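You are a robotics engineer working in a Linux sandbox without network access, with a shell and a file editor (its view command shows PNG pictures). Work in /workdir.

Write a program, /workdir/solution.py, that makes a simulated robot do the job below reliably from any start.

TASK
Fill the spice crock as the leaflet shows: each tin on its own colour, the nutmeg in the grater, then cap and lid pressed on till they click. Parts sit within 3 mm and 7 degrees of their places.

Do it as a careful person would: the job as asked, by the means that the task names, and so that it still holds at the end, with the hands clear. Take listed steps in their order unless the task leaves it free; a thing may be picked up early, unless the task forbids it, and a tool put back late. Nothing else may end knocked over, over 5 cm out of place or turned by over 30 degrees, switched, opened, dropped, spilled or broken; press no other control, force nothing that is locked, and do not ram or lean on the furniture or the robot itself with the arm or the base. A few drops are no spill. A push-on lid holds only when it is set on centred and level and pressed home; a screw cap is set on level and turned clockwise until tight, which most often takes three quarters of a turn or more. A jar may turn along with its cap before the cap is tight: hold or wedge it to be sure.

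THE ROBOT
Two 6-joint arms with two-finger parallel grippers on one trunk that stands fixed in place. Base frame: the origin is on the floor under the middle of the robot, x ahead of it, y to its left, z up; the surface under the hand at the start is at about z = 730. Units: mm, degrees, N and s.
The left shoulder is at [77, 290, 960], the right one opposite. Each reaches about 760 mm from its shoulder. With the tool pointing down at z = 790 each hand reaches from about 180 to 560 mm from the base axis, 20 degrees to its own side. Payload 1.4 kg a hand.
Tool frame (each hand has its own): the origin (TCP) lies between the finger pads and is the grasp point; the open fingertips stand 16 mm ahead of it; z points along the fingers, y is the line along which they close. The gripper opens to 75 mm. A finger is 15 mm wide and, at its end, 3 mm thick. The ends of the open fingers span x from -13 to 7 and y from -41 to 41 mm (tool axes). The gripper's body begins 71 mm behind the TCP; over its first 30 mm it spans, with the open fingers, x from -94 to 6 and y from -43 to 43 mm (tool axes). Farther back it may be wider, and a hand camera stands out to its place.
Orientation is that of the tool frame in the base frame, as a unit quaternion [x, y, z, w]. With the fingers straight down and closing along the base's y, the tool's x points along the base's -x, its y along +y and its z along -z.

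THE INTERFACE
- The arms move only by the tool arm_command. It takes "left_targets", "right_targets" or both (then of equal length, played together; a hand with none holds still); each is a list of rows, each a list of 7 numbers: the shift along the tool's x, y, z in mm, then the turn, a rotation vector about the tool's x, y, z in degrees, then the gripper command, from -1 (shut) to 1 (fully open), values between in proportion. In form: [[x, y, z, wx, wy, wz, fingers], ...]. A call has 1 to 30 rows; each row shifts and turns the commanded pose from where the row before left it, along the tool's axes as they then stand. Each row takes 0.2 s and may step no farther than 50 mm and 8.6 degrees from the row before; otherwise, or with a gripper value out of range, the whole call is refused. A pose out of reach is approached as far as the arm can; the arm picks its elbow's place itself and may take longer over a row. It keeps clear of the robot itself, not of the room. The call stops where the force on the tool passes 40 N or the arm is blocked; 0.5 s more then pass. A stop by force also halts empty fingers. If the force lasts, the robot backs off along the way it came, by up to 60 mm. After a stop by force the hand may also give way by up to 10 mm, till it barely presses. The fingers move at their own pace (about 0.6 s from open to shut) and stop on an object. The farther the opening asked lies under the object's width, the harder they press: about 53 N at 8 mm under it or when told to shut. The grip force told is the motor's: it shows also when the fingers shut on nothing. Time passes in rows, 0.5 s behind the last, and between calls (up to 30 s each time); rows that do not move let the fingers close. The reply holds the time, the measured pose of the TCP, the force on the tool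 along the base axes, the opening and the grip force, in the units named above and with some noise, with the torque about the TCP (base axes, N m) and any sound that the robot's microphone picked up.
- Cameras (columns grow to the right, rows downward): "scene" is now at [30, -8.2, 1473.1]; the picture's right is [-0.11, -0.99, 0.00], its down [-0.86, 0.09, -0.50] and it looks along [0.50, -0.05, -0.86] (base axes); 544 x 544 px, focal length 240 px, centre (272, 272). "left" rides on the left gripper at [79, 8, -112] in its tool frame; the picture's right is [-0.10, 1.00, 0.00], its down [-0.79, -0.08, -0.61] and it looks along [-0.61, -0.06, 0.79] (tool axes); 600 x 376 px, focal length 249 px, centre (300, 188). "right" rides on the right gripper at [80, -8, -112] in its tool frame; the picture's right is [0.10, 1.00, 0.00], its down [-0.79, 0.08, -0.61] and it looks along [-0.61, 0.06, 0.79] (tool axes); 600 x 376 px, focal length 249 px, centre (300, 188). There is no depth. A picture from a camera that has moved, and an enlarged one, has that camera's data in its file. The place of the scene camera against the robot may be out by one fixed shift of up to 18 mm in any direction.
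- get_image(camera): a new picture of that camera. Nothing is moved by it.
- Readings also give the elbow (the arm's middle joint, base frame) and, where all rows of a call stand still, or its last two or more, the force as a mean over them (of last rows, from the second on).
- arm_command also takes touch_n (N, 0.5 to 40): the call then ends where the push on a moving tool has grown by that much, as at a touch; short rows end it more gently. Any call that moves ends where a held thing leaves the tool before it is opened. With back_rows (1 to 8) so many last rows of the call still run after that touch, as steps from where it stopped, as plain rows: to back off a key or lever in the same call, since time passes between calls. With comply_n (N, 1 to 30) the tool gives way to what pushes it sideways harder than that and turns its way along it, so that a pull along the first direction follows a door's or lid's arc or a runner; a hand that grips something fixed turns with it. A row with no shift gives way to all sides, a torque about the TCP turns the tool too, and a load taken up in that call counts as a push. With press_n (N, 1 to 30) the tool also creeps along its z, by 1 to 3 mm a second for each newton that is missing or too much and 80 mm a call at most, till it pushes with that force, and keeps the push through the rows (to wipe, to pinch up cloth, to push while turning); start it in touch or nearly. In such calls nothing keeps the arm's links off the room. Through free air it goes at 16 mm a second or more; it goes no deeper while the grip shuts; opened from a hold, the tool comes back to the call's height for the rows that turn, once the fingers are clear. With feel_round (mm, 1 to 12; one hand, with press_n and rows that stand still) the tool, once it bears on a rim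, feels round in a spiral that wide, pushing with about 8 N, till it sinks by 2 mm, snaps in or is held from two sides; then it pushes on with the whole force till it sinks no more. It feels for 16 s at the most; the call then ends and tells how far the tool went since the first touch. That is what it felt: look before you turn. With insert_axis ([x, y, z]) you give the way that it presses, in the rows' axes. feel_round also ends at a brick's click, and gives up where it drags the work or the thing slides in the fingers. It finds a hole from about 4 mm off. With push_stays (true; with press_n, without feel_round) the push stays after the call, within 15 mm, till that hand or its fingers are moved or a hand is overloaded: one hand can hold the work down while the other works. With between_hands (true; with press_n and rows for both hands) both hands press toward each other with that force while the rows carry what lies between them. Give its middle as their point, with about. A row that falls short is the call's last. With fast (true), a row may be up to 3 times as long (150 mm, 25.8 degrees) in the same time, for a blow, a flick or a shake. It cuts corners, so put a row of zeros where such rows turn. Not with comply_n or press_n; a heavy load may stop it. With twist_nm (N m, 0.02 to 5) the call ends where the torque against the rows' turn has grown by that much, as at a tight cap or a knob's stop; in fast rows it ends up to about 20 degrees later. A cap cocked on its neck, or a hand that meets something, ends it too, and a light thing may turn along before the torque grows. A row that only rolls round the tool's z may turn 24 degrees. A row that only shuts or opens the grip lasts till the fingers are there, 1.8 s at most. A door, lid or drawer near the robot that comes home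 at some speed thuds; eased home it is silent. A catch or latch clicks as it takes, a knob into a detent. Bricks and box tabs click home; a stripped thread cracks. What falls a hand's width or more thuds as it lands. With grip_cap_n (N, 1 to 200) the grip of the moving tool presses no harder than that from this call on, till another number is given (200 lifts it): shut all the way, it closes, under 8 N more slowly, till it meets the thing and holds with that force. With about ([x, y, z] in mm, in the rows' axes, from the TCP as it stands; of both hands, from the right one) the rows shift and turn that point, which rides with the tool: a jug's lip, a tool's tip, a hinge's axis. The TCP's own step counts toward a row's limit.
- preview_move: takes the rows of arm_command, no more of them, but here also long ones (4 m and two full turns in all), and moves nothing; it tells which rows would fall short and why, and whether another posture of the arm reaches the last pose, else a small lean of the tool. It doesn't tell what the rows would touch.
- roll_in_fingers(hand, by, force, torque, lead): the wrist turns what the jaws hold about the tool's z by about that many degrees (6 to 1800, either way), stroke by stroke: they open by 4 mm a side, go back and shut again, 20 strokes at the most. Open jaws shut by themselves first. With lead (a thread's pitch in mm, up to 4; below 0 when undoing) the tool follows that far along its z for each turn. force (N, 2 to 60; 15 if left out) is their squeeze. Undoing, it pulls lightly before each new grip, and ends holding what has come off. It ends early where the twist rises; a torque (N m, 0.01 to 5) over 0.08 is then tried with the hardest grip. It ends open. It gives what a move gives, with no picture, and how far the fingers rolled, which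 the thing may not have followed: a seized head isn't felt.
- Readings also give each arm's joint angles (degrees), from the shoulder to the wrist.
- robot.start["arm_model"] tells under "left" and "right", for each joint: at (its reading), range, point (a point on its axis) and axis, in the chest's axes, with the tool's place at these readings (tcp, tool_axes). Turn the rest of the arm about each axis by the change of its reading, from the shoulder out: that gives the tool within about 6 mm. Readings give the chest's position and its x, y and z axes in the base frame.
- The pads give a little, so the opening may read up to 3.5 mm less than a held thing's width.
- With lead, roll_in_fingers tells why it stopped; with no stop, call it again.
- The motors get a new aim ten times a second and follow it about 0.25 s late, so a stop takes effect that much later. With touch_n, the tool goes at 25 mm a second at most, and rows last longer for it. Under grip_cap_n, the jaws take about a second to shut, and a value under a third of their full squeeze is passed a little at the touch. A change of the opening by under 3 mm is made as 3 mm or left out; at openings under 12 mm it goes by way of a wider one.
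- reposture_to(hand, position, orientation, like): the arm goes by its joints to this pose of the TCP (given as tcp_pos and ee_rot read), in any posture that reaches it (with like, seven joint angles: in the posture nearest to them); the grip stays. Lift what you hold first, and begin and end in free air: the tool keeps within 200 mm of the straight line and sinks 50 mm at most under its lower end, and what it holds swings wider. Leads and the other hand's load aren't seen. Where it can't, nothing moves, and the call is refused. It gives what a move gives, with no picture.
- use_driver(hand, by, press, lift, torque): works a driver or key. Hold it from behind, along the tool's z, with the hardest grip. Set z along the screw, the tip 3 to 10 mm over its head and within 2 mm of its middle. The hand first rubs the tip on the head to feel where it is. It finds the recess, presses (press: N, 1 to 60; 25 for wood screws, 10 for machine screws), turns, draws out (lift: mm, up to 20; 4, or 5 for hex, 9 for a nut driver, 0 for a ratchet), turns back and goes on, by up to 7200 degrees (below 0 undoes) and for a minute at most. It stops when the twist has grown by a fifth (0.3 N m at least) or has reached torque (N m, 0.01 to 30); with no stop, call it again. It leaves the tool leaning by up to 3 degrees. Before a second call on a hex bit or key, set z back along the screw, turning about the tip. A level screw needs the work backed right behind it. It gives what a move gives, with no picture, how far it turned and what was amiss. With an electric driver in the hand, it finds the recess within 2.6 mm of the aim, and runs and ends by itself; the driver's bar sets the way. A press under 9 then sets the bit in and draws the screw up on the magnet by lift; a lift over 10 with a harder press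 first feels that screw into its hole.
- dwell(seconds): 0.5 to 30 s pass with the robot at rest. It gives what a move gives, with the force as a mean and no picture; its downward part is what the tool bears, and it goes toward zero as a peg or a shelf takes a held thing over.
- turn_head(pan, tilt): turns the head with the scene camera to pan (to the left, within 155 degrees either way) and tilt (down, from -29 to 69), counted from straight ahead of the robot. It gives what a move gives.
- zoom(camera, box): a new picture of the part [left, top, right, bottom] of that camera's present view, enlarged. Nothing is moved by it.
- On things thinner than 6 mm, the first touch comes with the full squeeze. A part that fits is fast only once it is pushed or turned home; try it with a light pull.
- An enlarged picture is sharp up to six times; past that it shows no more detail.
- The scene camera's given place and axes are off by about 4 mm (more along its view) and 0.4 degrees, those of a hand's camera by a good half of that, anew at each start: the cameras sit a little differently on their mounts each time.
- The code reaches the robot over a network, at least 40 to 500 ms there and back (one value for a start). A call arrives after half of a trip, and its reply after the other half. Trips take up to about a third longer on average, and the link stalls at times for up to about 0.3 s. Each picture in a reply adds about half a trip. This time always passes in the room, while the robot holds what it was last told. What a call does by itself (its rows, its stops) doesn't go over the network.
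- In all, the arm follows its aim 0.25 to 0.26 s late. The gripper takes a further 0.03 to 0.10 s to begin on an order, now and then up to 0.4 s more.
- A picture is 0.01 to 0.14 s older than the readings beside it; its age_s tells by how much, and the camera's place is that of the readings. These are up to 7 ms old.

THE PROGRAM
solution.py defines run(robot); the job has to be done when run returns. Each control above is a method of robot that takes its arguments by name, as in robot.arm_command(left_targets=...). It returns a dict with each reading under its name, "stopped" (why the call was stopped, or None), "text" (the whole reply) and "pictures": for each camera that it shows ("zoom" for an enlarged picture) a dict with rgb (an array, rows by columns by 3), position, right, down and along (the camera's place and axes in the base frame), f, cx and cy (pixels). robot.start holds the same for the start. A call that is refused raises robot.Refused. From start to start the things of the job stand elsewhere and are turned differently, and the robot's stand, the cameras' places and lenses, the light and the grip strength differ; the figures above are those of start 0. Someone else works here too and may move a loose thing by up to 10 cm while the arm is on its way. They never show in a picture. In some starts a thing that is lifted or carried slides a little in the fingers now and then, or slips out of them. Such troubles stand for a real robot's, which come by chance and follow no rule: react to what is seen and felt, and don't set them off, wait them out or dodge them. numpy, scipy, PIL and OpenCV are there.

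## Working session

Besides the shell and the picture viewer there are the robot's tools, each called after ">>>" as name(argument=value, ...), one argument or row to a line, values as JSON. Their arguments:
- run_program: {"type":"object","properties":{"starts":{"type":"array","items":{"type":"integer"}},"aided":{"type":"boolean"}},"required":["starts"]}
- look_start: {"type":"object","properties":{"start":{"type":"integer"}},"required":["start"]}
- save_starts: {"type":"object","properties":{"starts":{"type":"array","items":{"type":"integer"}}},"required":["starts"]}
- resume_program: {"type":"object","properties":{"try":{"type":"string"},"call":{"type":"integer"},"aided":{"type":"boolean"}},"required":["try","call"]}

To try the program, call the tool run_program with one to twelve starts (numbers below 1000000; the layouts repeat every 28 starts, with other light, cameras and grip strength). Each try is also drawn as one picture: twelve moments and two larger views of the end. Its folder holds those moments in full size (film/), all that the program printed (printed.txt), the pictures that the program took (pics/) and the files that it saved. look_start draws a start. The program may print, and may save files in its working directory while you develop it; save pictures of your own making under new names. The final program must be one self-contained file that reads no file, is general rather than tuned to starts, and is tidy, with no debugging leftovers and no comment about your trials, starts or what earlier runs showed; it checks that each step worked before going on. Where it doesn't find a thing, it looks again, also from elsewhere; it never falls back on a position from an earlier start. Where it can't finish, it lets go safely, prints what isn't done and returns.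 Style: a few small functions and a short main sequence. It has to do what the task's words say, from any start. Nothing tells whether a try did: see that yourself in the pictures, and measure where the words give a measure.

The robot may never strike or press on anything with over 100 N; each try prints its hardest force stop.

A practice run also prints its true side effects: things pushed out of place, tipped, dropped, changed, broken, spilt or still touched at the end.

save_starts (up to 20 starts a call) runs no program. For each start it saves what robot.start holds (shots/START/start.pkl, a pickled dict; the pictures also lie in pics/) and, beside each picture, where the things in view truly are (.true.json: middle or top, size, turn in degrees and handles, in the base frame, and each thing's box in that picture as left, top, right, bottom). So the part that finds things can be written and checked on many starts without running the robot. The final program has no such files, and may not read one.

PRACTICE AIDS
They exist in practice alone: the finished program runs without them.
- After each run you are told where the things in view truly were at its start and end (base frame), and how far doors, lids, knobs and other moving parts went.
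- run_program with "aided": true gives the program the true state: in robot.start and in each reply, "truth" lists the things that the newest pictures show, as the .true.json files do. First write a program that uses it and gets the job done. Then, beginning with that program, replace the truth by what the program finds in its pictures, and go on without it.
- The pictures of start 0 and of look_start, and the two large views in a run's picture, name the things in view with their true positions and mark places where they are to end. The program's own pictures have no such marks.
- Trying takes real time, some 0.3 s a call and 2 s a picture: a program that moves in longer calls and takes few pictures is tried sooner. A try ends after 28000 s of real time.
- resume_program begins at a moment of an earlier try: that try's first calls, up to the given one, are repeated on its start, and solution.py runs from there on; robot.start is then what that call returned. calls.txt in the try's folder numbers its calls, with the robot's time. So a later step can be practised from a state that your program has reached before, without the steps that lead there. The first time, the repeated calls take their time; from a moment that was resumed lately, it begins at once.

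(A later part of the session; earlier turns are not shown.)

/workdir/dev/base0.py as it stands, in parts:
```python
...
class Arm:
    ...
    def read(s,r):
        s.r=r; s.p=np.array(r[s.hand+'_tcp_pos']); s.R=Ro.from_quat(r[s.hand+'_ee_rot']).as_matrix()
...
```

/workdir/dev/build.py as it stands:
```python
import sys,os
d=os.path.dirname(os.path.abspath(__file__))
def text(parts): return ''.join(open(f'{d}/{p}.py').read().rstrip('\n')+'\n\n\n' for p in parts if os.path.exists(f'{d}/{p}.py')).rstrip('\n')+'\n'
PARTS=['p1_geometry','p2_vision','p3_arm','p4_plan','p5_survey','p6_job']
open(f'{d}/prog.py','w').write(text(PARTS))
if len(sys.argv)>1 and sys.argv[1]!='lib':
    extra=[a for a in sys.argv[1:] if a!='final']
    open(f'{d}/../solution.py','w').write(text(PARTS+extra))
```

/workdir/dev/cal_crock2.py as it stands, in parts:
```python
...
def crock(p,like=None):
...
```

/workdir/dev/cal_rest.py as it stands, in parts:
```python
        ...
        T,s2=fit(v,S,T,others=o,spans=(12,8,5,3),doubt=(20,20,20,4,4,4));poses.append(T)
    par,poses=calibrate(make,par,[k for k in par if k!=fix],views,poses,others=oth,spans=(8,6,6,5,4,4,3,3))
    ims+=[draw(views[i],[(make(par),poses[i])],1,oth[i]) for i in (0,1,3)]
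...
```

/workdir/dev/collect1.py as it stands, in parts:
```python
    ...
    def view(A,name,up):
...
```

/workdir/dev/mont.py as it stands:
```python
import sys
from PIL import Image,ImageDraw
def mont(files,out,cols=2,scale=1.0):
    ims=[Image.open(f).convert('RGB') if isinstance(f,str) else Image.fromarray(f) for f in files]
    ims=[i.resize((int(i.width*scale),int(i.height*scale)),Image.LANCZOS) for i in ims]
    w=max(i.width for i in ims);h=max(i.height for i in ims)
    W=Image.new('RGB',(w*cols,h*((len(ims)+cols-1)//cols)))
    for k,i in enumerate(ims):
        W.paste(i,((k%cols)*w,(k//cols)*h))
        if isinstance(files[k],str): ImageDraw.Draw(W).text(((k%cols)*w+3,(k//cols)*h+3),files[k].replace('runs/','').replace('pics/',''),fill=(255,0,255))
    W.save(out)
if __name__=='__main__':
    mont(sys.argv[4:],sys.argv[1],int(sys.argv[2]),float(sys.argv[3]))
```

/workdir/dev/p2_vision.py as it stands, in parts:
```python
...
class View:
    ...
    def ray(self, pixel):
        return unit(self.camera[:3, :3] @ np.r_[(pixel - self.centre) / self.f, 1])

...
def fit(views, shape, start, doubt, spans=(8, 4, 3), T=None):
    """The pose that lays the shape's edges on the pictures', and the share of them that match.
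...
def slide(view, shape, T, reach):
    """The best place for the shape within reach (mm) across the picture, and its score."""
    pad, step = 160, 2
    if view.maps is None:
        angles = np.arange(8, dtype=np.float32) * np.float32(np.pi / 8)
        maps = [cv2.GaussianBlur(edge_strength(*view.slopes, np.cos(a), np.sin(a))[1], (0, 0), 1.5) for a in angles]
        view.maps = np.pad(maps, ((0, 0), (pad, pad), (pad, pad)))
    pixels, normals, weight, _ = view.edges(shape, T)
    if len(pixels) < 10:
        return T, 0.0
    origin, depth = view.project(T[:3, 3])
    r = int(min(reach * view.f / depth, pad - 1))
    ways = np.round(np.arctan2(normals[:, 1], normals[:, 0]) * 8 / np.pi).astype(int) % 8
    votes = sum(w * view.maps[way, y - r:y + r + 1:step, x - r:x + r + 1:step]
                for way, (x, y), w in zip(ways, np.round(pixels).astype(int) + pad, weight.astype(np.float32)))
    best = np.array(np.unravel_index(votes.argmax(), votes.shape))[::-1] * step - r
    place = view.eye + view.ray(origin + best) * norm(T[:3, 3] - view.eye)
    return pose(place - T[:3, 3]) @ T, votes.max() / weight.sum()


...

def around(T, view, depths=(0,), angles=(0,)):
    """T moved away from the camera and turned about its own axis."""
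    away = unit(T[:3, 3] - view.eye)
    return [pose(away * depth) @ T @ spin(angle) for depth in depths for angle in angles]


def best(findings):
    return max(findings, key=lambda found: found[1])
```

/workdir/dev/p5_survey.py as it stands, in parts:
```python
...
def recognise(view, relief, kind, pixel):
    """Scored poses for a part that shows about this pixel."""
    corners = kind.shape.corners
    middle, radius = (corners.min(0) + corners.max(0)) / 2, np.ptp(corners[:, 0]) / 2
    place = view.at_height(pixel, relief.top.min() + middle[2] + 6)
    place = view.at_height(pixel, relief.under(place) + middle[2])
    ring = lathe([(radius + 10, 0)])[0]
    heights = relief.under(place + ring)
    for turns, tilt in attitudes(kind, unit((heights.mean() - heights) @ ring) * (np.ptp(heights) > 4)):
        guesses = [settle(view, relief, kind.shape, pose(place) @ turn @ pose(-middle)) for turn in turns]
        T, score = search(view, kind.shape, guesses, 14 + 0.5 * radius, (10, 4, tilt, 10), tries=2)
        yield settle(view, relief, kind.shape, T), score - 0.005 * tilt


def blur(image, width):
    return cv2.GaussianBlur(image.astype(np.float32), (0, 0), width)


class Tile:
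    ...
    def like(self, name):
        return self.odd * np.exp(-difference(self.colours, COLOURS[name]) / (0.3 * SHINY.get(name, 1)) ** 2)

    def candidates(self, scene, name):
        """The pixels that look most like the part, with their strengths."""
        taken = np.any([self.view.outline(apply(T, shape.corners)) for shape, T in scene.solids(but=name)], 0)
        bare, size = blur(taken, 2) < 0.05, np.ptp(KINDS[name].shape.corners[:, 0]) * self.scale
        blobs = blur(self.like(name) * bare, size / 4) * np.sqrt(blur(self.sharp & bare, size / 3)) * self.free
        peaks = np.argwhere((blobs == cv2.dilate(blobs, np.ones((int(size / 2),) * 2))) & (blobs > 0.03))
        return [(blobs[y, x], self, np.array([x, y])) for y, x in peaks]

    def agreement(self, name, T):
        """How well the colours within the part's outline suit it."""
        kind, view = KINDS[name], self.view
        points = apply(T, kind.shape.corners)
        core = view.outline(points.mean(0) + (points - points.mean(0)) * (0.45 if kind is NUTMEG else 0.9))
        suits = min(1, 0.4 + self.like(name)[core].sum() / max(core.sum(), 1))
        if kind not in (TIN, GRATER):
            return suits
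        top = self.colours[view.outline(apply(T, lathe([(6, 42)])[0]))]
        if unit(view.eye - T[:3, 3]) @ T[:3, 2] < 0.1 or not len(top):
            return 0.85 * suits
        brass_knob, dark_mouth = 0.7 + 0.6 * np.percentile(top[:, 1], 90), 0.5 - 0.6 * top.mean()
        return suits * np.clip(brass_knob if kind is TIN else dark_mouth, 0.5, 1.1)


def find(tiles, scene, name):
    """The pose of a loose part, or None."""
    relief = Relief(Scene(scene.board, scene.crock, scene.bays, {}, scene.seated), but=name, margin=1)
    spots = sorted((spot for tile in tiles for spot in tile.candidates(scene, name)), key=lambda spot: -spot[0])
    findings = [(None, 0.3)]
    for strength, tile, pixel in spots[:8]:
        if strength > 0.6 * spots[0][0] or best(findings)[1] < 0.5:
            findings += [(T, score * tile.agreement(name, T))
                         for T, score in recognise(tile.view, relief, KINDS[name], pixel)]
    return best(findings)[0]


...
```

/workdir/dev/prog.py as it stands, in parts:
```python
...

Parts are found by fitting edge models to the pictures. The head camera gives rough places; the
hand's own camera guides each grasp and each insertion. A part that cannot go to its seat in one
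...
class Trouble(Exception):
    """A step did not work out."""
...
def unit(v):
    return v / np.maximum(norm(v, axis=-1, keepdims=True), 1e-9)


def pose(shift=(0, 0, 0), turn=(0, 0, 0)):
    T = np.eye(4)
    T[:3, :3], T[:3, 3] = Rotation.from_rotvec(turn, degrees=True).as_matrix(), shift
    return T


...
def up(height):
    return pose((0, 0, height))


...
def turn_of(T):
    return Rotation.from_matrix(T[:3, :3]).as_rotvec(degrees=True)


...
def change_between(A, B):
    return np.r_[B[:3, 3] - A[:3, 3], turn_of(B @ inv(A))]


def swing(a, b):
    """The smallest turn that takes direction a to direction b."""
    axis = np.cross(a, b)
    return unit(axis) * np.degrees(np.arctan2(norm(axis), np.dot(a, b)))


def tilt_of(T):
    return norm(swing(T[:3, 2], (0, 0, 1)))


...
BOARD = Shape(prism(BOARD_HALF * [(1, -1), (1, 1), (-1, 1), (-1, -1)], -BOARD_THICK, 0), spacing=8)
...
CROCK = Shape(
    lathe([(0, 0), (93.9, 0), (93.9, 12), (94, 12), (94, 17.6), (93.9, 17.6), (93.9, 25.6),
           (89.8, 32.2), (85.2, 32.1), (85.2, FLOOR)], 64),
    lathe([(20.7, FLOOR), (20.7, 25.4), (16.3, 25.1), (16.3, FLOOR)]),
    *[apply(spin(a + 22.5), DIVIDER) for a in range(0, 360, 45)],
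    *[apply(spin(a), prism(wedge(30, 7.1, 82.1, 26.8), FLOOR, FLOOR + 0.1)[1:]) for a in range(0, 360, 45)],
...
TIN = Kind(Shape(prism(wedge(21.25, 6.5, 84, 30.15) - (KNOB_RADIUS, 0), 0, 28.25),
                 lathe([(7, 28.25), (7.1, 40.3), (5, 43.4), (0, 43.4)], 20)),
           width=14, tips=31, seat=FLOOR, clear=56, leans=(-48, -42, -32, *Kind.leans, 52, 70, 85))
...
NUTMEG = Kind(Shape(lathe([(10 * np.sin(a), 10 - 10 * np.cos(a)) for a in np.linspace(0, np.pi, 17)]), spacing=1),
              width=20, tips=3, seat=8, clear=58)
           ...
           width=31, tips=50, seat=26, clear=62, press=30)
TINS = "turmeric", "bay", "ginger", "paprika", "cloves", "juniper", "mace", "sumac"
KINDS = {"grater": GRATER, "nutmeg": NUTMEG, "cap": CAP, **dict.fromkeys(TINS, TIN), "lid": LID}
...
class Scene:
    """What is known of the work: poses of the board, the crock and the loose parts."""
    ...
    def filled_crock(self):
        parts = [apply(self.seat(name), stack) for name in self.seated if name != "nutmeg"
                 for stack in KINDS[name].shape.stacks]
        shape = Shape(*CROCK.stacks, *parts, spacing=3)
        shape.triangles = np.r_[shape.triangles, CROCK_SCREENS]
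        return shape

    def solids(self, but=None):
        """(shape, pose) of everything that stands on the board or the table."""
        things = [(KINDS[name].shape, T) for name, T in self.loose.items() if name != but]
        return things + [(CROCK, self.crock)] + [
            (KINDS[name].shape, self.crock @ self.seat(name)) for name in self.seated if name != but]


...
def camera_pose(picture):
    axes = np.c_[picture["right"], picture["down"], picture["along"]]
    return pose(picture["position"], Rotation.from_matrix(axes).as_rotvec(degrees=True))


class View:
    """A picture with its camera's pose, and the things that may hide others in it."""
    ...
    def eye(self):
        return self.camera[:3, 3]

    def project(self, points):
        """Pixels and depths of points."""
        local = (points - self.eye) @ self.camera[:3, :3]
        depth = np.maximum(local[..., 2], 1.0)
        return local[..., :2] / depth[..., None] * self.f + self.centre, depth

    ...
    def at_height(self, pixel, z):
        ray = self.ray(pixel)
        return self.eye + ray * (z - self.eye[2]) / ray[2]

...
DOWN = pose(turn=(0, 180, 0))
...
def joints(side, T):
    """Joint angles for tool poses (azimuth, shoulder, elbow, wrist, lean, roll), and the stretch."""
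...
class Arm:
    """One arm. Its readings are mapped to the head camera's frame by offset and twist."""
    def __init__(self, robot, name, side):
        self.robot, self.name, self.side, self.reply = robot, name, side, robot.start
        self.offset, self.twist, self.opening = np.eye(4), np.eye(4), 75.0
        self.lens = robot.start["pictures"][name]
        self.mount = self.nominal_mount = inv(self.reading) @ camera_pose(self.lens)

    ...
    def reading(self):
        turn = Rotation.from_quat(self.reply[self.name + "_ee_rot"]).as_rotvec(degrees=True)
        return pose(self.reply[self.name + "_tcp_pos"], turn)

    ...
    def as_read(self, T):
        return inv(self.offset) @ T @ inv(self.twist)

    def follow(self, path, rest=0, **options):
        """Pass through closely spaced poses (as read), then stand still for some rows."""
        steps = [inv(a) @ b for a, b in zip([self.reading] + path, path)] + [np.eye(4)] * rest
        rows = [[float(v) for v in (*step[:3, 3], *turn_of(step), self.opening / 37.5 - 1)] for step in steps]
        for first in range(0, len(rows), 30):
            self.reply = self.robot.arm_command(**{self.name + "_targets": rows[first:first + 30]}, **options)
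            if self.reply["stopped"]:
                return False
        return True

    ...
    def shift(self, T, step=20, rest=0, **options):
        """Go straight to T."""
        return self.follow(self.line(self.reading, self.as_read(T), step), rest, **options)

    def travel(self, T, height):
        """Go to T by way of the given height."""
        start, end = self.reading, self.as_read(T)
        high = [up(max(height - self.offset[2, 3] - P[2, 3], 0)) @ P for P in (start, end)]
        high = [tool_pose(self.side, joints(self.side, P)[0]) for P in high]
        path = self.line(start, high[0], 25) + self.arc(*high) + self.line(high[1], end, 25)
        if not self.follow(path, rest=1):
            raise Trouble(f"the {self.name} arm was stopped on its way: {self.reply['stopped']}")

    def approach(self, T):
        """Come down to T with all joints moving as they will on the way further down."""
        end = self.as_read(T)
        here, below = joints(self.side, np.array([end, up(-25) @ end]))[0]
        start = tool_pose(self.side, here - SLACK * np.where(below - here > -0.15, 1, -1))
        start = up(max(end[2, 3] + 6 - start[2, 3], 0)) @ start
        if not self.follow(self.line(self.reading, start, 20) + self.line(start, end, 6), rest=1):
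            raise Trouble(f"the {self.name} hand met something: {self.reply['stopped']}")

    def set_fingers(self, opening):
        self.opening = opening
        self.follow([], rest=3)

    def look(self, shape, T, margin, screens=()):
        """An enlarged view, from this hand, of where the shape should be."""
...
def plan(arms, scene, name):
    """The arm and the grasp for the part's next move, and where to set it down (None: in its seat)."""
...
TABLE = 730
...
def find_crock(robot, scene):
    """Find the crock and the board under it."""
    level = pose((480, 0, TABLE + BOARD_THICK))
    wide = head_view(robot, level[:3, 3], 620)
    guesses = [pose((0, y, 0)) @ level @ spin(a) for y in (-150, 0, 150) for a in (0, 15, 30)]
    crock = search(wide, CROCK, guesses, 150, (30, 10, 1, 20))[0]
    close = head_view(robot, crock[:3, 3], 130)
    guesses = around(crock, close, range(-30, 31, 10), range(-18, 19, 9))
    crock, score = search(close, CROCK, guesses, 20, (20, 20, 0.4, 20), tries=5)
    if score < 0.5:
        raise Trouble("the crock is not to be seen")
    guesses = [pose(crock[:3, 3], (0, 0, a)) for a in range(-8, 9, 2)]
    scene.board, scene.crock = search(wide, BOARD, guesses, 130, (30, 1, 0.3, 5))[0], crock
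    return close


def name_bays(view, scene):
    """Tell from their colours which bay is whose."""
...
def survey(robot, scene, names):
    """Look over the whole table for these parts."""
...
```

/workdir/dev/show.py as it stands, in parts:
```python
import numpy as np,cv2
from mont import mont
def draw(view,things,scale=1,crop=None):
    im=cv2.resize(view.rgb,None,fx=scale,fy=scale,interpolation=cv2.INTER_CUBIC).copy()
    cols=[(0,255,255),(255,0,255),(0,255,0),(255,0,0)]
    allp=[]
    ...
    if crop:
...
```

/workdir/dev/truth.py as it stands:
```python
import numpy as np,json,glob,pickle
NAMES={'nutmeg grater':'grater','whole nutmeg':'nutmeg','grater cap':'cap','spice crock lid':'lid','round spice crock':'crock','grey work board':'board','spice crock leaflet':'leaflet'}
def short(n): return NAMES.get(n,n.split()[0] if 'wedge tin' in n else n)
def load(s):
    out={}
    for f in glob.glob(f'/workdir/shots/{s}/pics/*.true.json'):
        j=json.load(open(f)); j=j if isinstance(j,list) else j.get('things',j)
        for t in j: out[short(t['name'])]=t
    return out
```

View /tmp/m1.png

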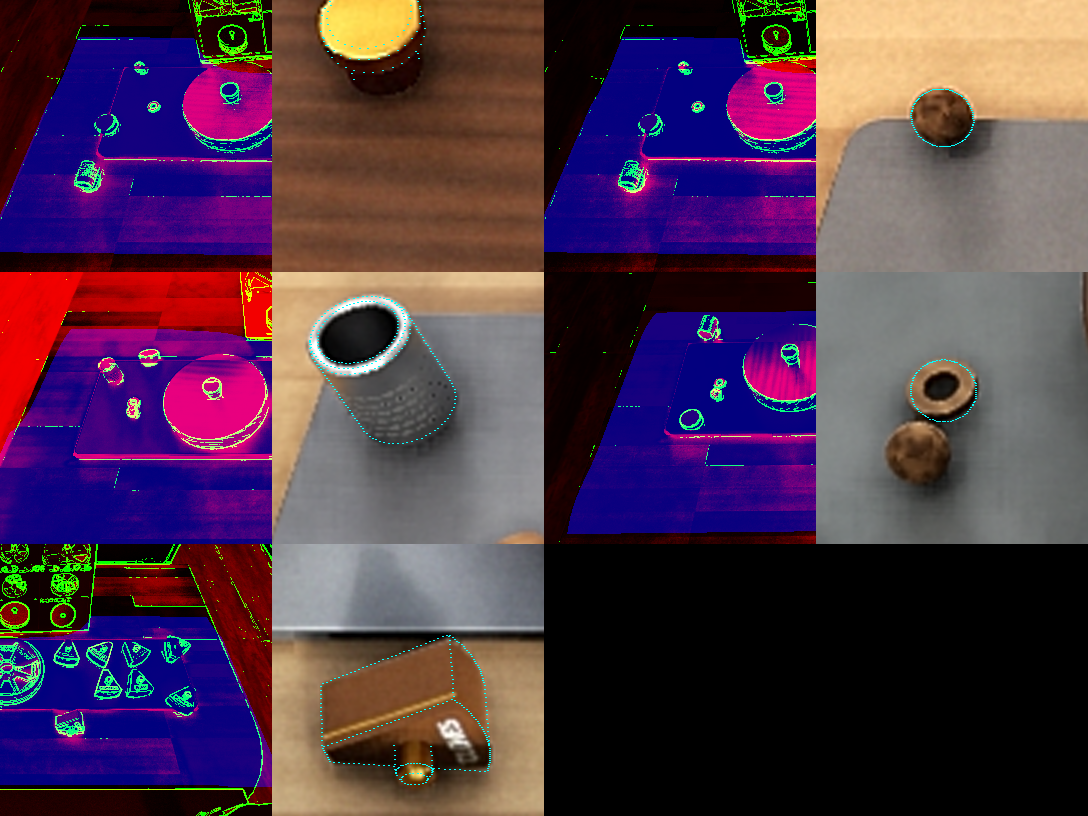

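```bash
cd /workdir; python3 - <<'E'
p='/workdir/dev/p2_vision.py'; s=open(p).read()
a=s.index('    best = np.array(np.unravel'); b=s.index('def around(')
s=s[:a]+'''    rows, columns = np.nonzero(votes == cv2.dilate(votes, np.ones((5, 5))))
    found = []
    for i in np.argsort(-votes[rows, columns])[:3]:
        place = view.eye + view.ray(origin + (columns[i] * step - r, rows[i] * step - r)) * norm(T[:3, 3] - view.eye)
        found.append((pose(place - T[:3, 3]) @ T, votes[rows[i], columns[i]] / weight.sum()))
    return found


def search(view, shape, guesses, reach, doubt, tries=3):
    """The best fit from several rough poses."""
    slid = sorted((found for T in guesses for found in slide(view, shape, T, reach)), key=lambda found: -found[1])
    return best(fit([view], shape, T, doubt) for T, _ in slid[:tries])


'''+s[b:]
s=s.replace('''    """The best place for the shape within reach (mm) across the picture, and its score."""''','''    """The best few places for the shape within reach (mm) across the picture, with their scores."""''')
s=s.replace('''    if len(pixels) < 10:
        return T, 0.0
    origin''','''    if len(pixels) < 10:
        return [(T, 0.0)]
    origin''')
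open(p,'w').write(s)
p='/workdir/dev/p5_survey.py'; s=open(p).read()
s=s.replace("np.sqrt(blur(self.sharp & bare, size / 3)) * self.free","np.minimum(blur(self.sharp & bare, size / 2), 1.5 / size) * self.free").replace("(blobs > 0.03)","(blobs > 0.05 / size)")
s=s.replace(", tries=2)",")").replace("[(None, 0.3)]","[(None, 0.2)]").replace("np.percentile(top[:, 1], 90)","np.percentile(top[:, 1], 97)")
s=s.replace("        blobs = blur(self.like(name) * bare, size / 4) * np.minimum(blur(self.sharp & bare, size / 2), 1.5 / size) * self.free","        outlined = np.minimum(blur(self.sharp & bare, size / 2) * size / 4, 1)\n        blobs = blur(self.like(name) * bare, size / 4) * outlined * self.free").replace("(blobs > 0.05 / size)","(blobs > 0.05)")
open(p,'w').write(s)
E
python3 dev/build.py lib; python3 dev/t_survey0.py
```

```text
1 11.1 [45, 0, 315, 270, 225, 180, 135, 90] []
2 9.2 [45, 0, 315, 270, 225, 180, 135, 90] []
4 11.5 [45, 0, 315, 270, 225, 180, 135, 90] []
5 12.4 [45, 0, 315, 270, 225, 180, 135, 90] ['grater [-10.   -3.6   2.1] dt-3/90 dy0', 'nutmeg [-7.1 -4.   1.7] dt0/0 dy0', 'cap [-6.5 -4.6  1.9] dt0/0 dy0', 'lid [ 14.4 -22.5   5.2] dt2/0 dy0']
14 11.0 [45, 0, 315, 270, 225, 180, 135, 90] ['grater [-6.4 -5.3  3.1] dt1/0 dy0', 'nutmeg [-7.  -4.5  3.2] dt0/0 dy0', 'cap [-7.4 -4.3  3.8] dt1/0 dy0', 'juniper [-3.3  5.4  8.2] dt1/21 dy1', 'lid [-7.2 -3.4  5.7] dt1/0 dy0']
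15 12.5 [45, 0, 315, 270, 225, 180, 135, 90] ['cap [-5. -3.  5.] dt2/25 dy0', 'cloves [-103.8 -446.1    3.2] dt1/90 dy0']
```

```bash
cd /workdir; cat > /tmp/a.py <<'E'
import sys; sys.path.insert(0,'/workdir/dev')
from t_survey0 import *
for s in (5,14,15):
    d=pickle.load(open(f'/workdir/runs/006_start{s}/data.pkl','rb')); tr={short(k):v for k,v in d['truth'].items()}
    V={x['tag']:View(x['pic'],camera_pose(x['pic'])) for x in d['shots'][:4]}
    q=[V[k] for k in ('scene','sc','sl','sr','sc')]
    prog.head_view=lambda *a:q.pop(0)
    sc=Scene(); find_crock(None,sc); v=V['sc']
    print(s,sc.crock[:3,3],sc.board[:3,3])
    for G in around(sc.crock,v,(-20,-10,0,10,20)):
        T,score=fit([v],CROCK,G,(20,20,.4,20)); T2,s2=fit([v],CROCK,T,(20,20,.4,20)); print('  ',T[:3,3],turn_of(T),round(score,3),T2[:3,3],turn_of(T2),round(s2,3))
E
python3 /tmp/a.py
```

```text
5 [530.5 -75.6 748.8] [533.1 -79.7 749.5]
   [530.7 -75.6 748.5] [-0.6  0.1  0.4] 0.722 [530.7 -75.6 748.5] [-0.6  0.1  0.4] 0.722
   [530.7 -75.6 748.5] [-0.6  0.1  0.4] 0.722 [530.7 -75.6 748.5] [-0.6  0.1  0.4] 0.722
   [530.7 -75.6 748.5] [-0.6  0.1  0.4] 0.721 [530.7 -75.6 748.5] [-0.6  0.1  0.4] 0.722
   [530.7 -75.6 748.5] [-0.6  0.1  0.4] 0.721 [530.7 -75.6 748.5] [-0.6  0.1  0.4] 0.722
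   [530.7 -75.6 748.5] [-0.6  0.1  0.4] 0.722 [530.7 -75.6 748.5] [-0.6  0.1  0.4] 0.722
14 [531.7  62.4 753.8] [533.   55.7 756.2]
   [532.4  62.5 753. ] [-0.2 -0.2 -0.3] 0.678 [532.4  62.5 752.9] [-0.2 -0.2 -0.3] 0.677
   [532.4  62.5 753. ] [-0.2 -0.2 -0.3] 0.678 [532.4  62.5 752.9] [-0.2 -0.2 -0.3] 0.677
   [532.4  62.5 752.9] [-0.2 -0.2 -0.3] 0.676 [532.4  62.5 752.9] [-0.2 -0.2 -0.3] 0.677
   [532.4  62.5 752.9] [-0.2 -0.2 -0.3] 0.676 [532.4  62.5 752.9] [-0.2 -0.2 -0.3] 0.677
   [532.4  62.5 752.9] [-0.2 -0.2 -0.3] 0.678 [532.4  62.5 752.9] [-0.2 -0.2 -0.3] 0.678
15 [496.8   3.8 747.4] [497.7   4.6 748.7]
   [496.3   3.8 748. ] [ 0.2 -0.3 -0. ] 0.67 [496.3   3.8 748. ] [ 0.1 -0.3 -0. ] 0.671
   [496.3   3.8 748. ] [ 0.1 -0.3 -0. ] 0.671 [496.3   3.8 748. ] [ 0.1 -0.3 -0. ] 0.67
   [496.3   3.8 748. ] [ 0.1 -0.3 -0. ] 0.671 [496.3   3.8 748. ] [ 0.1 -0.3 -0. ] 0.671
   [496.4   3.8 748. ] [ 0.1 -0.3 -0. ] 0.67 [496.3   3.8 748. ] [ 0.1 -0.3 -0. ] 0.671
   [496.4   3.8 748. ] [ 0.1 -0.3 -0. ] 0.671 [496.3   3.8 748. ] [ 0.1 -0.3 -0. ] 0.67
```

```bash
cd /workdir; python3 - <<'E'
p='/workdir/dev/p5_survey.py'; s=open(p).read()
s=s.replace('''    scene.board, scene.crock = search(wide, BOARD, guesses, 130, (30, 1, 0.3, 5))[0], crock
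''','''    board = search(wide, BOARD, guesses, 130, (30, 5, 0.05, 5))[0]
    board = pose(wide.at_height(wide.project(board[:3, 3])[0], crock[2, 3]), turn_of(board))
    scene.board, scene.crock = fit([wide], BOARD, board, (30, 0.1, 0.02, 5))[0], crock
''')
open(p,'w').write(s)
E
cat > dev/p6_job.py <<'E'
# ---------------------------------------------------------------- handling the parts

CARRY = 150  # height of the hand over the board between places


def park(arm, scene=None):
    """Take the hand out of the way of the other hand and of the head's view."""
    height = (scene.board[2, 3] if scene else TABLE) + CARRY
    arm.travel(pose((150, 560 * arm.side, 1000), (0, 0, 30 * arm.side)) @ DOWN, height)
    arm.parked = True


def nearby(scene, T, but):
    return [(shape, P) for shape, P in scene.solids(but) if norm(P[:3, 3] - T[:3, 3]) < 100 + shape.corners[:, 0].max()]


def calibrate(arm, scene):
    """Tie the arm's readings to the head camera's frame by a look at the crock."""
    out = unit((scene.crock[:3, 3] - (60, 300 * arm.side, 0)) * (1, 1, 0))
    heading = pose(scene.crock[:3, 3] - 35 * out + (0, 0, 135), swing((1, 0, 0), out))
    arm.travel(heading @ pose(turn=(0, -14, 0)) @ DOWN, scene.board[2, 3] + CARRY)
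    view = arm.look(CROCK, scene.crock, 35)
    guesses = around(scene.crock, view, range(-24, 25, 12), (-8, 0, 8))
    seen, score = search(view, CROCK, guesses, 50, (20, 20, 5, 8), tries=6)
    if score < 0.45:
        raise Trouble(f"the {arm.name} hand does not see the crock")
    tool = scene.crock @ inv(seen) @ arm.tool
    arm.offset = pose(tool[:3, 3] - arm.reading[:3, 3])
    arm.twist = inv(arm.offset @ arm.reading) @ tool


def sight(arm, scene, name, T, reach):
    """The pose of a loose part as this hand sees it."""
    kind = KINDS[name]
    view = arm.look(kind.shape, T, reach + 8, nearby(scene, T, but=name))
    guesses = around(T, view, (0, -reach / 2, reach / 2), (0, -8, 8) if kind is TIN else (0,))
    seen, score = search(view, kind.shape, guesses, reach, (10, 10, 4, 8), tries=5)
    if score < 0.42:
        raise Trouble(f"the {name} is not where it was")
    return seen


def hold(arm, name, held, view):
    """The pose of the held part in the tool's frame."""
    shape, T = KINDS[name].shape, arm.tool @ held
    seen, score = fit([view], shape, T, (3, 3, 4, 5))
    if score < 0.55:
        seen, score = best([(seen, score), search(view, shape, around(T, view, (0,), (0, -10, 10)) + tipped(T, 12), 10, (4, 4, 8, 8))])
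    if score < 0.35:
        raise Trouble(f"the {name} has moved in the fingers")
    return inv(arm.tool) @ seen


def check_grip(arm, name):
    if not -5 < arm.width - KINDS[name].width < 3:
        raise Trouble(f"the {name} is not in the fingers")


def way_out(T):
    """The direction in which the hand comes to a part and leaves it."""
    return unit(0.6 * T[:3, 2] + (0, 0, 1))


def pick(arm, scene, name, grasp):
    """Take the part up; returns its pose in the tool's frame."""
    kind, T = KINDS[name], scene.loose[name]
    arm.opening = kind.width + 24
    arm.travel(pose(55 * way_out(T)) @ T @ grasp, scene.board[2, 3] + CARRY)
    T = sight(arm, scene, name, T, 24)
    arm.approach(pose(22 * way_out(T)) @ T @ grasp)
    T = sight(arm, scene, name, T, 8)
    arm.reach(T @ grasp)
    held = inv(arm.tool) @ T
    arm.set_fingers(0)
    check_grip(arm, name)
    arm.shift(pose(35 * way_out(T)) @ arm.tool, rest=1)
    check_grip(arm, name)
    return hold(arm, name, held, arm.look(kind.shape, arm.tool @ held, 15))


def aim(arm, name, held, T):
    """The tool pose that brings the held part to T, with no needless turn of a round part."""
    now = arm.tool @ held
    if KINDS[name] is not TIN:
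        T = pose(T[:3, 3], swing(now[:3, 2], T[:3, 2])) @ pose(-now[:3, 3]) @ now
    return T @ inv(held)


def release(arm, name, T):
    arm.set_fingers(KINDS[name].width + 10)
    arm.shift(pose(35 * way_out(T)) @ arm.tool, rest=1)


def set_down(arm, scene, name, held, T):
    """Put the held part on a free place."""
    arm.travel(up(25) @ T @ inv(held), scene.board[2, 3] + CARRY)
    check_grip(arm, name)
    held = hold(arm, name, held, arm.look(KINDS[name].shape, arm.tool @ held, 15))
    arm.approach(up(12) @ aim(arm, name, held, T))
    arm.shift(up(3) @ aim(arm, name, held, T), step=5)
    arm.press(3, rows=6)
    scene.loose[name] = T
    release(arm, name, T)


def line_up(arm, scene, name, held, height):
    """Bring the held part over its seat; returns its pose in the hand and the crock's as seen."""
    kind, filled, crock = KINDS[name], scene.filled_crock(), scene.crock
    goal = up(height - kind.seat) @ scene.seat(name) @ pose((0.4 * (kind is TIN), 0, 0))
    for attempt in range(6):
        check_grip(arm, name)
        view = arm.look(kind.shape, arm.tool @ held, 50)
        held = hold(arm, name, held, view)
        view.screens.append((kind.shape, arm.tool @ held))
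        guesses = around(crock, view, (0,) if attempt else (0, -8, 8))
        crock, score = search(view, filled, guesses, 6 if attempt else 25, (10, 10, 3, 3))
        if score < 0.4:
            raise Trouble("the crock is not where it was")
        target = aim(arm, name, held, crock @ goal)
        error = change_between(arm.tool @ held, target @ held)
        if norm(error[:2]) < 0.7 and norm(error[3:]) < 1.5 and abs(error[2]) < 4:
            break
        arm.approach(target)
    return held, crock


def insert(arm, scene, name, held, T):
    """Put the held part in its seat."""
    kind = KINDS[name]
    arm.travel(up(kind.clear - kind.seat + 20) @ scene.crock @ scene.seat(name) @ inv(held) if kind is TIN else
               up(scene.crock[2, 3] + kind.clear + 20 - T[2, 3]) @ T @ inv(held), scene.board[2, 3] + CARRY)
    arm.approach(up(-15) @ arm.tool)
    held, crock = line_up(arm, scene, name, held, kind.clear)
    depth = 45.5 if kind is NUTMEG else kind.seat + 2
    seat = crock @ up(depth - kind.seat) @ scene.seat(name)
    arm.shift(aim(arm, name, held, seat), step=5, rest=1)
    if kind is not NUTMEG:
        arm.press(kind.press or 5, rows=10)
    arm.look(kind.shape, arm.tool @ held, 50)
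    release(arm, name, seat)
    arm.look(kind.shape, seat, 50)
    scene.seated.append(name)
    del scene.loose[name]


def install(robot, arms, scene, name):
    """Move one part till it is in its seat."""
    for _ in range(4):
        arm, grasp, place, final = plan(arms, scene, name)
        for other in arms:
            if other is not arm and not other.parked:
                park(other, scene)
        arm.parked = False
        held = pick(arm, scene, name, grasp)
        (insert if final else set_down)(arm, scene, name, held, place)
        if final:
            return


def run(robot):
    arms, scene = (Arm(robot, "left", 1), Arm(robot, "right", -1)), Scene()
    for arm in arms:
        park(arm)
    robot.turn_head(pan=0, tilt=58)
    name_bays(find_crock(robot, scene), scene)
    survey(robot, scene, KINDS)
    for arm in arms[::-1]:
        calibrate(arm, scene)
        park(arm, scene)
    for name in KINDS:
        install(robot, arms, scene, name)
    for arm in arms:
        park(arm, scene)
E
python3 - <<'E'
p='/workdir/dev/p3_arm.py'; s=open(p).read()
s=s.replace('''    def travel(self''','''    def reach(self, T):
        """Go straight to T, and make up for what friction leaves undone."""
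        for _ in range(3):
            if not self.shift(T, step=8, rest=1) or norm((self.tool - T)[:3, 3]) < 1.5:
                break

    def press(self, force, rows, **options):
        """Push straight down with this force."""
        down = [float(-v) for v in self.tool[2, :3]]
        return self.follow([], rest=rows, press_n=force, insert_axis=down, **options)

    def travel(self''')
s=s.replace("self.offset, self.twist, self.opening = np.eye(4), np.eye(4), 75.0","self.offset, self.twist, self.opening, self.parked = np.eye(4), np.eye(4), 75.0, False")
open(p,'w').write(s)
E
cat > dev/debug.py <<'E'
import sys, time, pickle, functools, traceback, json, os
sys.path.insert(0, '/workdir/dev')
from truth import short
from show import draw
from PIL import Image
np.set_printoptions(precision=1, suppress=True, linewidth=220)
_LOG = open('log.txt', 'w', buffering=1); _D = dict(depth=0, views=[], truth={}, t=0, n=0)
def _log(*a): print('  ' * _D['depth'] + ' '.join(str(x) for x in a), file=_LOG)
def _p(T): return f'{T[:3,3]}'
def _ang(T): return f'tilt{tilt_of(T):.1f} yaw{np.degrees(np.arctan2(T[1,0],T[0,0])):.1f}'
def _wrap(name, before=None, after=None, owner=None):
    f = getattr(owner, name) if owner else globals()[name]
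    @functools.wraps(f)
    def g(*a, **k):
        if before: _log(f'[{_D["t"]:.0f}]', name, before(*a, **k))
        _D['depth'] += bool(before)
        try: r = f(*a, **k)
        except Trouble as e:
            if not hasattr(e, 'told'): _log('TROUBLE', e); e.told = 1
            raise
        finally: _D['depth'] -= bool(before)
        if after:
            m = after(r, *a, **k)
            if m: _log(name, '->', m)
        return r
    setattr(owner, name, g) if owner else globals().__setitem__(name, g)
class _Robot:
    def __init__(s, r): s._r, s.start, s.Refused = r, r.start, r.Refused
    def __getattr__(s, n):
        def call(**k):
            r = getattr(s._r, n)(**k); _D['t'] = r.get('time', _D['t']); _D['n'] += 1
            for t in r.get('truth') or []: _D['truth'][short(t['name'])] = t
            if n == 'arm_command':
                h = 'left' if 'left_targets' in k else 'right'
                extra = {a: b for a, b in r.items() if not a.startswith(('left', 'right', 'chest', 'head')) and a not in ('time', 'text', 'pictures', 'truth', 'stopped')}
                opts = {a: b for a, b in k.items() if 'targets' not in a and a != 'insert_axis'}
                if r['stopped'] or extra or opts: _log('CMD', _D['n'], opts, 'stopped:', r['stopped'], extra, 'F', r[h + '_force'], 'w', r[h + '_width'], r[h + '_tcp_pos'])
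                if opts and not _D.get('told%s' % sorted(opts)): _D['told%s' % sorted(opts)] = 1; open('texts.txt', 'a').write(r['text'] + '\n\n')
            if n == 'zoom': _D['pic'] = r['pictures']['zoom']
            return r
        return call
_view_init = View.__init__
def _init(self, picture, camera, screens=()):
    _view_init(self, picture, camera, screens); self.rec = dict(pic=picture, camera=camera, screens=[(s.stacks, T) for s, T in screens], fits=[], n=_D['n'])
    self.k = len(_D['views']); _D['views'].append(self.rec)
View.__init__ = _init
_search, _fit = search, fit
def _name(shape): return next((n for n, k in KINDS.items() if k.shape is shape), 'board' if shape is BOARD else 'crock').replace('turmeric', 'tin')
def _note(view, shape, T, score, start):
    if _D.get('quiet'): return
    _log(f'v{view.k} {_name(shape)} {score:.2f}', _p(T), _ang(T), 'moved', change_between(start, T))
    view.rec['fits'].append((_name(shape), T, score)); view.drawn = getattr(view, 'drawn', {}); view.drawn[_name(shape)] = (shape, T)
    os.makedirs('fits', exist_ok=True); Image.fromarray(draw(view, list(view.drawn.values()))).save(f'fits/v{view.k:03d}.jpg', quality=92)
def search(view, shape, guesses, *a, **k):
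    q = _D.get('quiet'); _D['quiet'] = 1
    try: r = _search(view, shape, guesses, *a, **k)
    finally: _D['quiet'] = q
    _note(view, shape, *r, guesses[0]); return r
def fit(views, shape, start, *a, **k):
    r = _fit(views, shape, start, *a, **k)
    for v in views: _note(v, shape, *r, start)
    return r
_find = find
def find(tiles, scene, name):
    _D['quiet'] = 1; T = _find(tiles, scene, name); _D['quiet'] = 0
    _log('found', name, None if T is None else (_p(T), _ang(T))); return T
def _lean(G): return f'lean {np.degrees(np.arctan2(G[2,0], -G[2,2])):.0f}'
def _q(arm, T): q, s = joints(arm.side, arm.as_read(T)); return f'q{np.round(q).astype(int)} s{s:.0f}'
_wrap('plan', None, lambda r, arms, scene, name: f'{name} {r[0].name} {_lean(r[1])} pick {_q(r[0], scene.loose[name] @ r[1])} put {_p(r[2])} {_q(r[0], r[2] @ r[1])} final {r[3]}')
for _n in ('pick', 'set_down', 'insert'): _wrap(_n, lambda arm, scene, name, *a: f'{arm.name} {name} call {_D["n"]}')
_wrap('survey', lambda *a: '')
_wrap('calibrate', lambda arm, scene: arm.name, lambda r, arm, scene: f'offset {_p(arm.offset)} twist {turn_of(arm.twist)}')
for _n in ('approach', 'reach', 'shift'): _wrap(_n, None, lambda r, arm, T, *a, **k: f'off {change_between(T, arm.tool)} F{arm.reply[arm.name + "_force"]}', Arm)
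_wrap('set_fingers', None, lambda r, arm, o: f'{o} w {arm.width} grip {arm.reply[arm.name + "_grip_force"]}', Arm)
_aim = aim
def aim(arm, name, held, T):
    r = _aim(arm, name, held, T); _log('aim err', change_between(r @ held, arm.tool @ held)); return r
_run = run
def run(robot):
    t0 = time.time()
    try: _run(_Robot(robot))
    except Exception: _log(traceback.format_exc()); print(traceback.format_exc()[-300:])
    _log('END', _D['t'], 'real', time.time() - t0, 'cpu', time.process_time())
    pickle.dump(dict(views=_D['views'], truth=_D['truth']), open('views.pkl', 'wb'))
E
python3 dev/build.py debug; python3 -c "import solution"; rm -f log.txt
```

```text
(no output)
```

>>> run_program(
  starts=[0],
  aided=true,
)

```text
start 0: the program ran to its end; ended at 41 s after 18 calls; force stops 0; side effects: none; picture: runs/010_start0/film.png
truly, at the start (base frame, mm): round spice crock middle [473.0, -10.0, 759.0], turned -90.0 degrees; paprika wedge tin middle [325.0, -212.0, 752.0], turned 14.0 degrees; ginger wedge tin middle [527.0, -345.0, 764.0], turned -150.0 degrees; bay wedge tin middle [411.0, -311.0, 764.0], turned 91.0 degrees; turmeric wedge tin middle [528.0, -169.0, 764.0], turned 170.0 degrees; sumac wedge tin middle [395.0, -463.0, 764.0], turned 32.0 degrees; mace wedge tin middle [526.0, -263.0, 764.0], turned 135.0 degrees; juniper wedge tin middle [574.0, -437.0, 764.0], turned -90.0 degrees; cloves wedge tin middle [422.0, -207.0, 764.0], turned 140.0 degrees; nutmeg grater middle [537.0, 437.0, 763.0], turned 24.0 degrees; whole nutmeg middle [534.0, 389.0, 752.0], turned -67.0 degrees; grater cap middle [396.0, 386.0, 749.0], turned -45.0 degrees; spice crock lid middle [477.0, 212.0, 775.0], turned -90.0 degrees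; grey work board middle [477.0, -10.0, 738.0], turned -90.0 degrees
truly, at the end (base frame, mm): round spice crock middle [473.0, -10.0, 759.0], turned -90.0 degrees; paprika wedge tin middle [325.0, -212.0, 752.0], turned 14.0 degrees; ginger wedge tin middle [527.0, -345.0, 764.0], turned -150.0 degrees; bay wedge tin middle [411.0, -311.0, 764.0], turned 91.0 degrees; turmeric wedge tin middle [528.0, -169.0, 764.0], turned 170.0 degrees; sumac wedge tin middle [395.0, -463.0, 764.0], turned 32.0 degrees; mace wedge tin middle [526.0, -263.0, 764.0], turned 135.0 degrees; juniper wedge tin middle [574.0, -437.0, 764.0], turned -90.0 degrees; cloves wedge tin middle [422.0, -207.0, 764.0], turned 140.0 degrees; nutmeg grater middle [537.0, 437.0, 763.0], turned 24.0 degrees; whole nutmeg middle [534.0, 389.0, 752.0], turned -67.0 degrees; grater cap middle [396.0, 386.0, 749.0], turned -45.0 degrees; spice crock lid middle [477.0, 212.0, 775.0], turned -90.0 degrees; grey work board middle [477.0, -10.0, 738.0], turned -90.0 degrees; spice crock leaflet middle [744.0, -62.0, 863.0], turned -85.0 degrees
calibrate(arm, scene)
    ~~~~~~~~~^^^^^^^^^^^^
  File "solution.py", line 937, in g
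    try: r = f(*a, **k)
             ~^^^^^^^^^
  File "solution.py", line 771, in calibrate
    raise Trouble(f"the {arm.name} hand does not see the crock")
<run_path>.Trouble: the left hand does not see the crock
```

```bash
cd /workdir; cat runs/010_start0/log.txt | head -40; python3 dev/mont.py /tmp/m1.png 2 1 runs/010_start0/fits/v005.jpg runs/010_start0/fits/v006.jpg; wc -l dev/prog.py
```

```text
v1 crock 0.56 [465.5 -16.2 747.5] tilt1.2 yaw0.1 moved [-14.5 133.8   5.5   0.8   0.9   0.1]
v3 crock 0.69 [465.2 -16.1 746. ] tilt0.2 yaw0.1 moved [ 15.   -0.5 -27.3  -0.5  -1.   18.1]
v1 board 0.67 [469.1 -15.6 743.8] tilt0.0 yaw-0.0 moved [ 3.8  0.4 -2.2 -0.   0.   8. ]
v1 board 0.64 [467.9 -15.8 745.9] tilt0.0 yaw-0.0 moved [ 0.1 -0.2 -0.   0.   0.   0. ]
[11] survey 
  found lid ('[466.1 205.4 747.2]', 'tilt0.8 yaw0.4')
  found turmeric ('[ 517.2 -174.9  746.4]', 'tilt0.7 yaw170.1')
  found bay ('[ 403.4 -314.3  746. ]', 'tilt0.1 yaw90.6')
  found paprika ('[ 320.7 -217.4  734.1]', 'tilt0.3 yaw13.9')
  found juniper ('[ 566.1 -445.7  746. ]', 'tilt0.1 yaw-90.4')
  found sumac ('[ 390.2 -467.1  746.1]', 'tilt0.3 yaw31.7')
  found mace ('[ 516.2 -267.   746.2]', 'tilt0.4 yaw134.9')
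  found ginger ('[ 516.4 -351.9  746.8]', 'tilt1.4 yaw-150.0')
  found cloves ('[ 412.4 -211.8  746. ]', 'tilt0.1 yaw140.4')
  found cap ('[387.3 379.3 746.1]', 'tilt0.6 yaw-0.3')
  found grater ('[526.  429.7 746.4]', 'tilt2.1 yaw2.2')
  found nutmeg ('[524.9 382.4 745.9]', 'tilt0.0 yaw-0.1')
[11] calibrate right
  v10 crock 0.55 [475.2   4.2 751.4] tilt2.6 yaw5.8 moved [ 20.1  27.8 -15.    1.9  -1.6  13.7]
calibrate -> offset [-10.  -11.3  -3.1] twist [2.1 2.4 5.3]
[35] calibrate left
  v11 crock 0.37 [468.7 -20.9 746.9] tilt3.3 yaw6.3 moved [ 13.4 -12.7 -19.4  -3.5   0.4  14.2]
  TROUBLE the left hand does not see the crock
Traceback (most recent call last):
  File "solution.py", line 1001, in run
    try: _run(_Robot(robot))
         ~~~~^^^^^^^^^^^^^^^
  File "solution.py", line 913, in run
    calibrate(arm, scene)
    ~~~~~~~~~^^^^^^^^^^^^
  File "solution.py", line 937, in g
    try: r = f(*a, **k)
             ~^^^^^^^^^
  File "solution.py", line 771, in calibrate
    raise Trouble(f"the {arm.name} hand does not see the crock")
<run_path>.Trouble: the left hand does not see the crock

END 40.4 real 72.43540048599243 cpu 12.871582072
918 dev/prog.pyTraceback (most recent call last):
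  File "/workdir/dev/mont.py", line 13, in <module>
    mont(sys.argv[4:],sys.argv[1],int(sys.argv[2]),float(sys.argv[3]))
    ~~~~^^^^^^^^^^^^^^^^^^^^^^^^^^^^^^^^^^^^^^^^^^^^^^^^^^^^^^^^^^^^^^
  File "/workdir/dev/mont.py", line 4, in mont
    ims=[Image.open(f).convert('RGB') if isinstance(f,str) else Image.fromarray(f) for f in files]
         ~~~~~~~~~~^^^
    fp = builtins.open(filename, "rb")
FileNotFoundError: [Errno 2] No such file or directory: 'runs/010_start0/fits/v005.jpg'
```

View /tmp/m1.png

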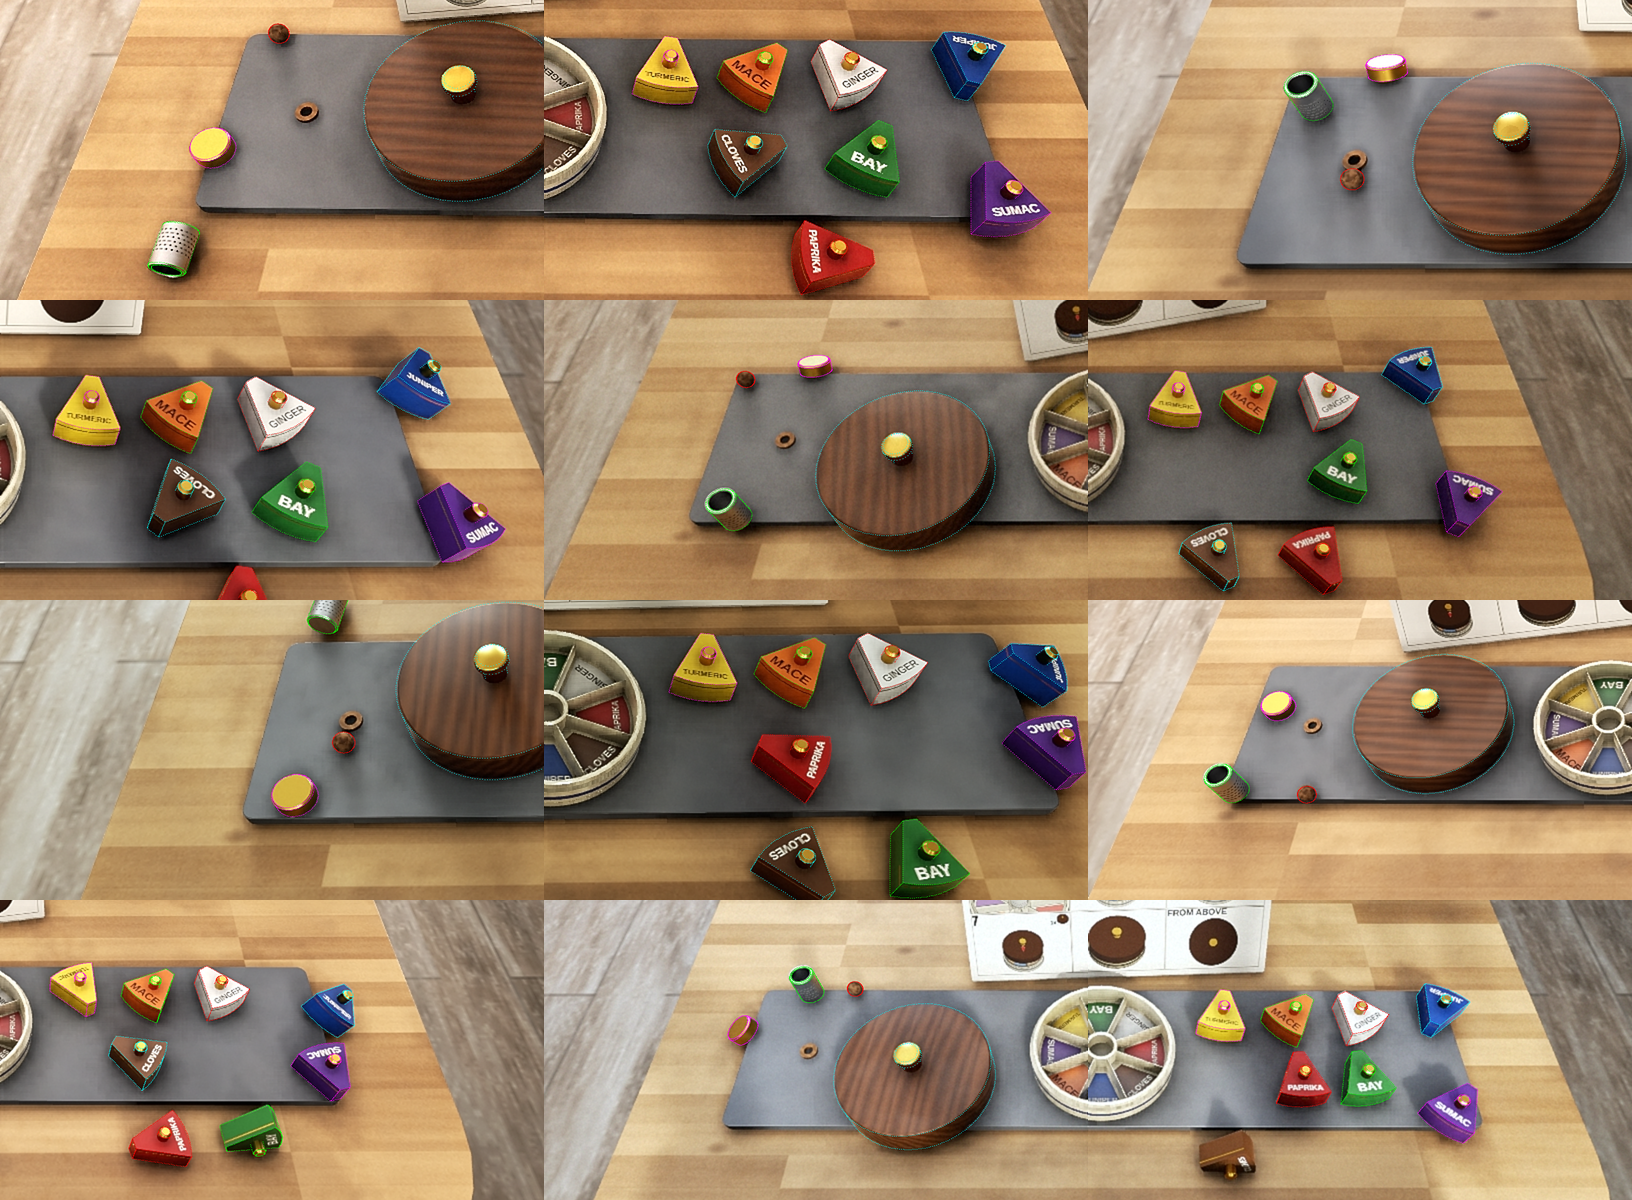

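```bash
cd /workdir; python3 dev/mont.py /tmp/m1.png 2 1.2 runs/010_start0/fits/v010.jpg runs/010_start0/fits/v011.jpg; wc -l dev/p?_*.py
```

```text
  186 dev/p1_geometry.py
  146 dev/p2_vision.py
  146 dev/p3_arm.py
   98 dev/p4_plan.py
  165 dev/p5_survey.py
  173 dev/p6_job.py
  914 total
```

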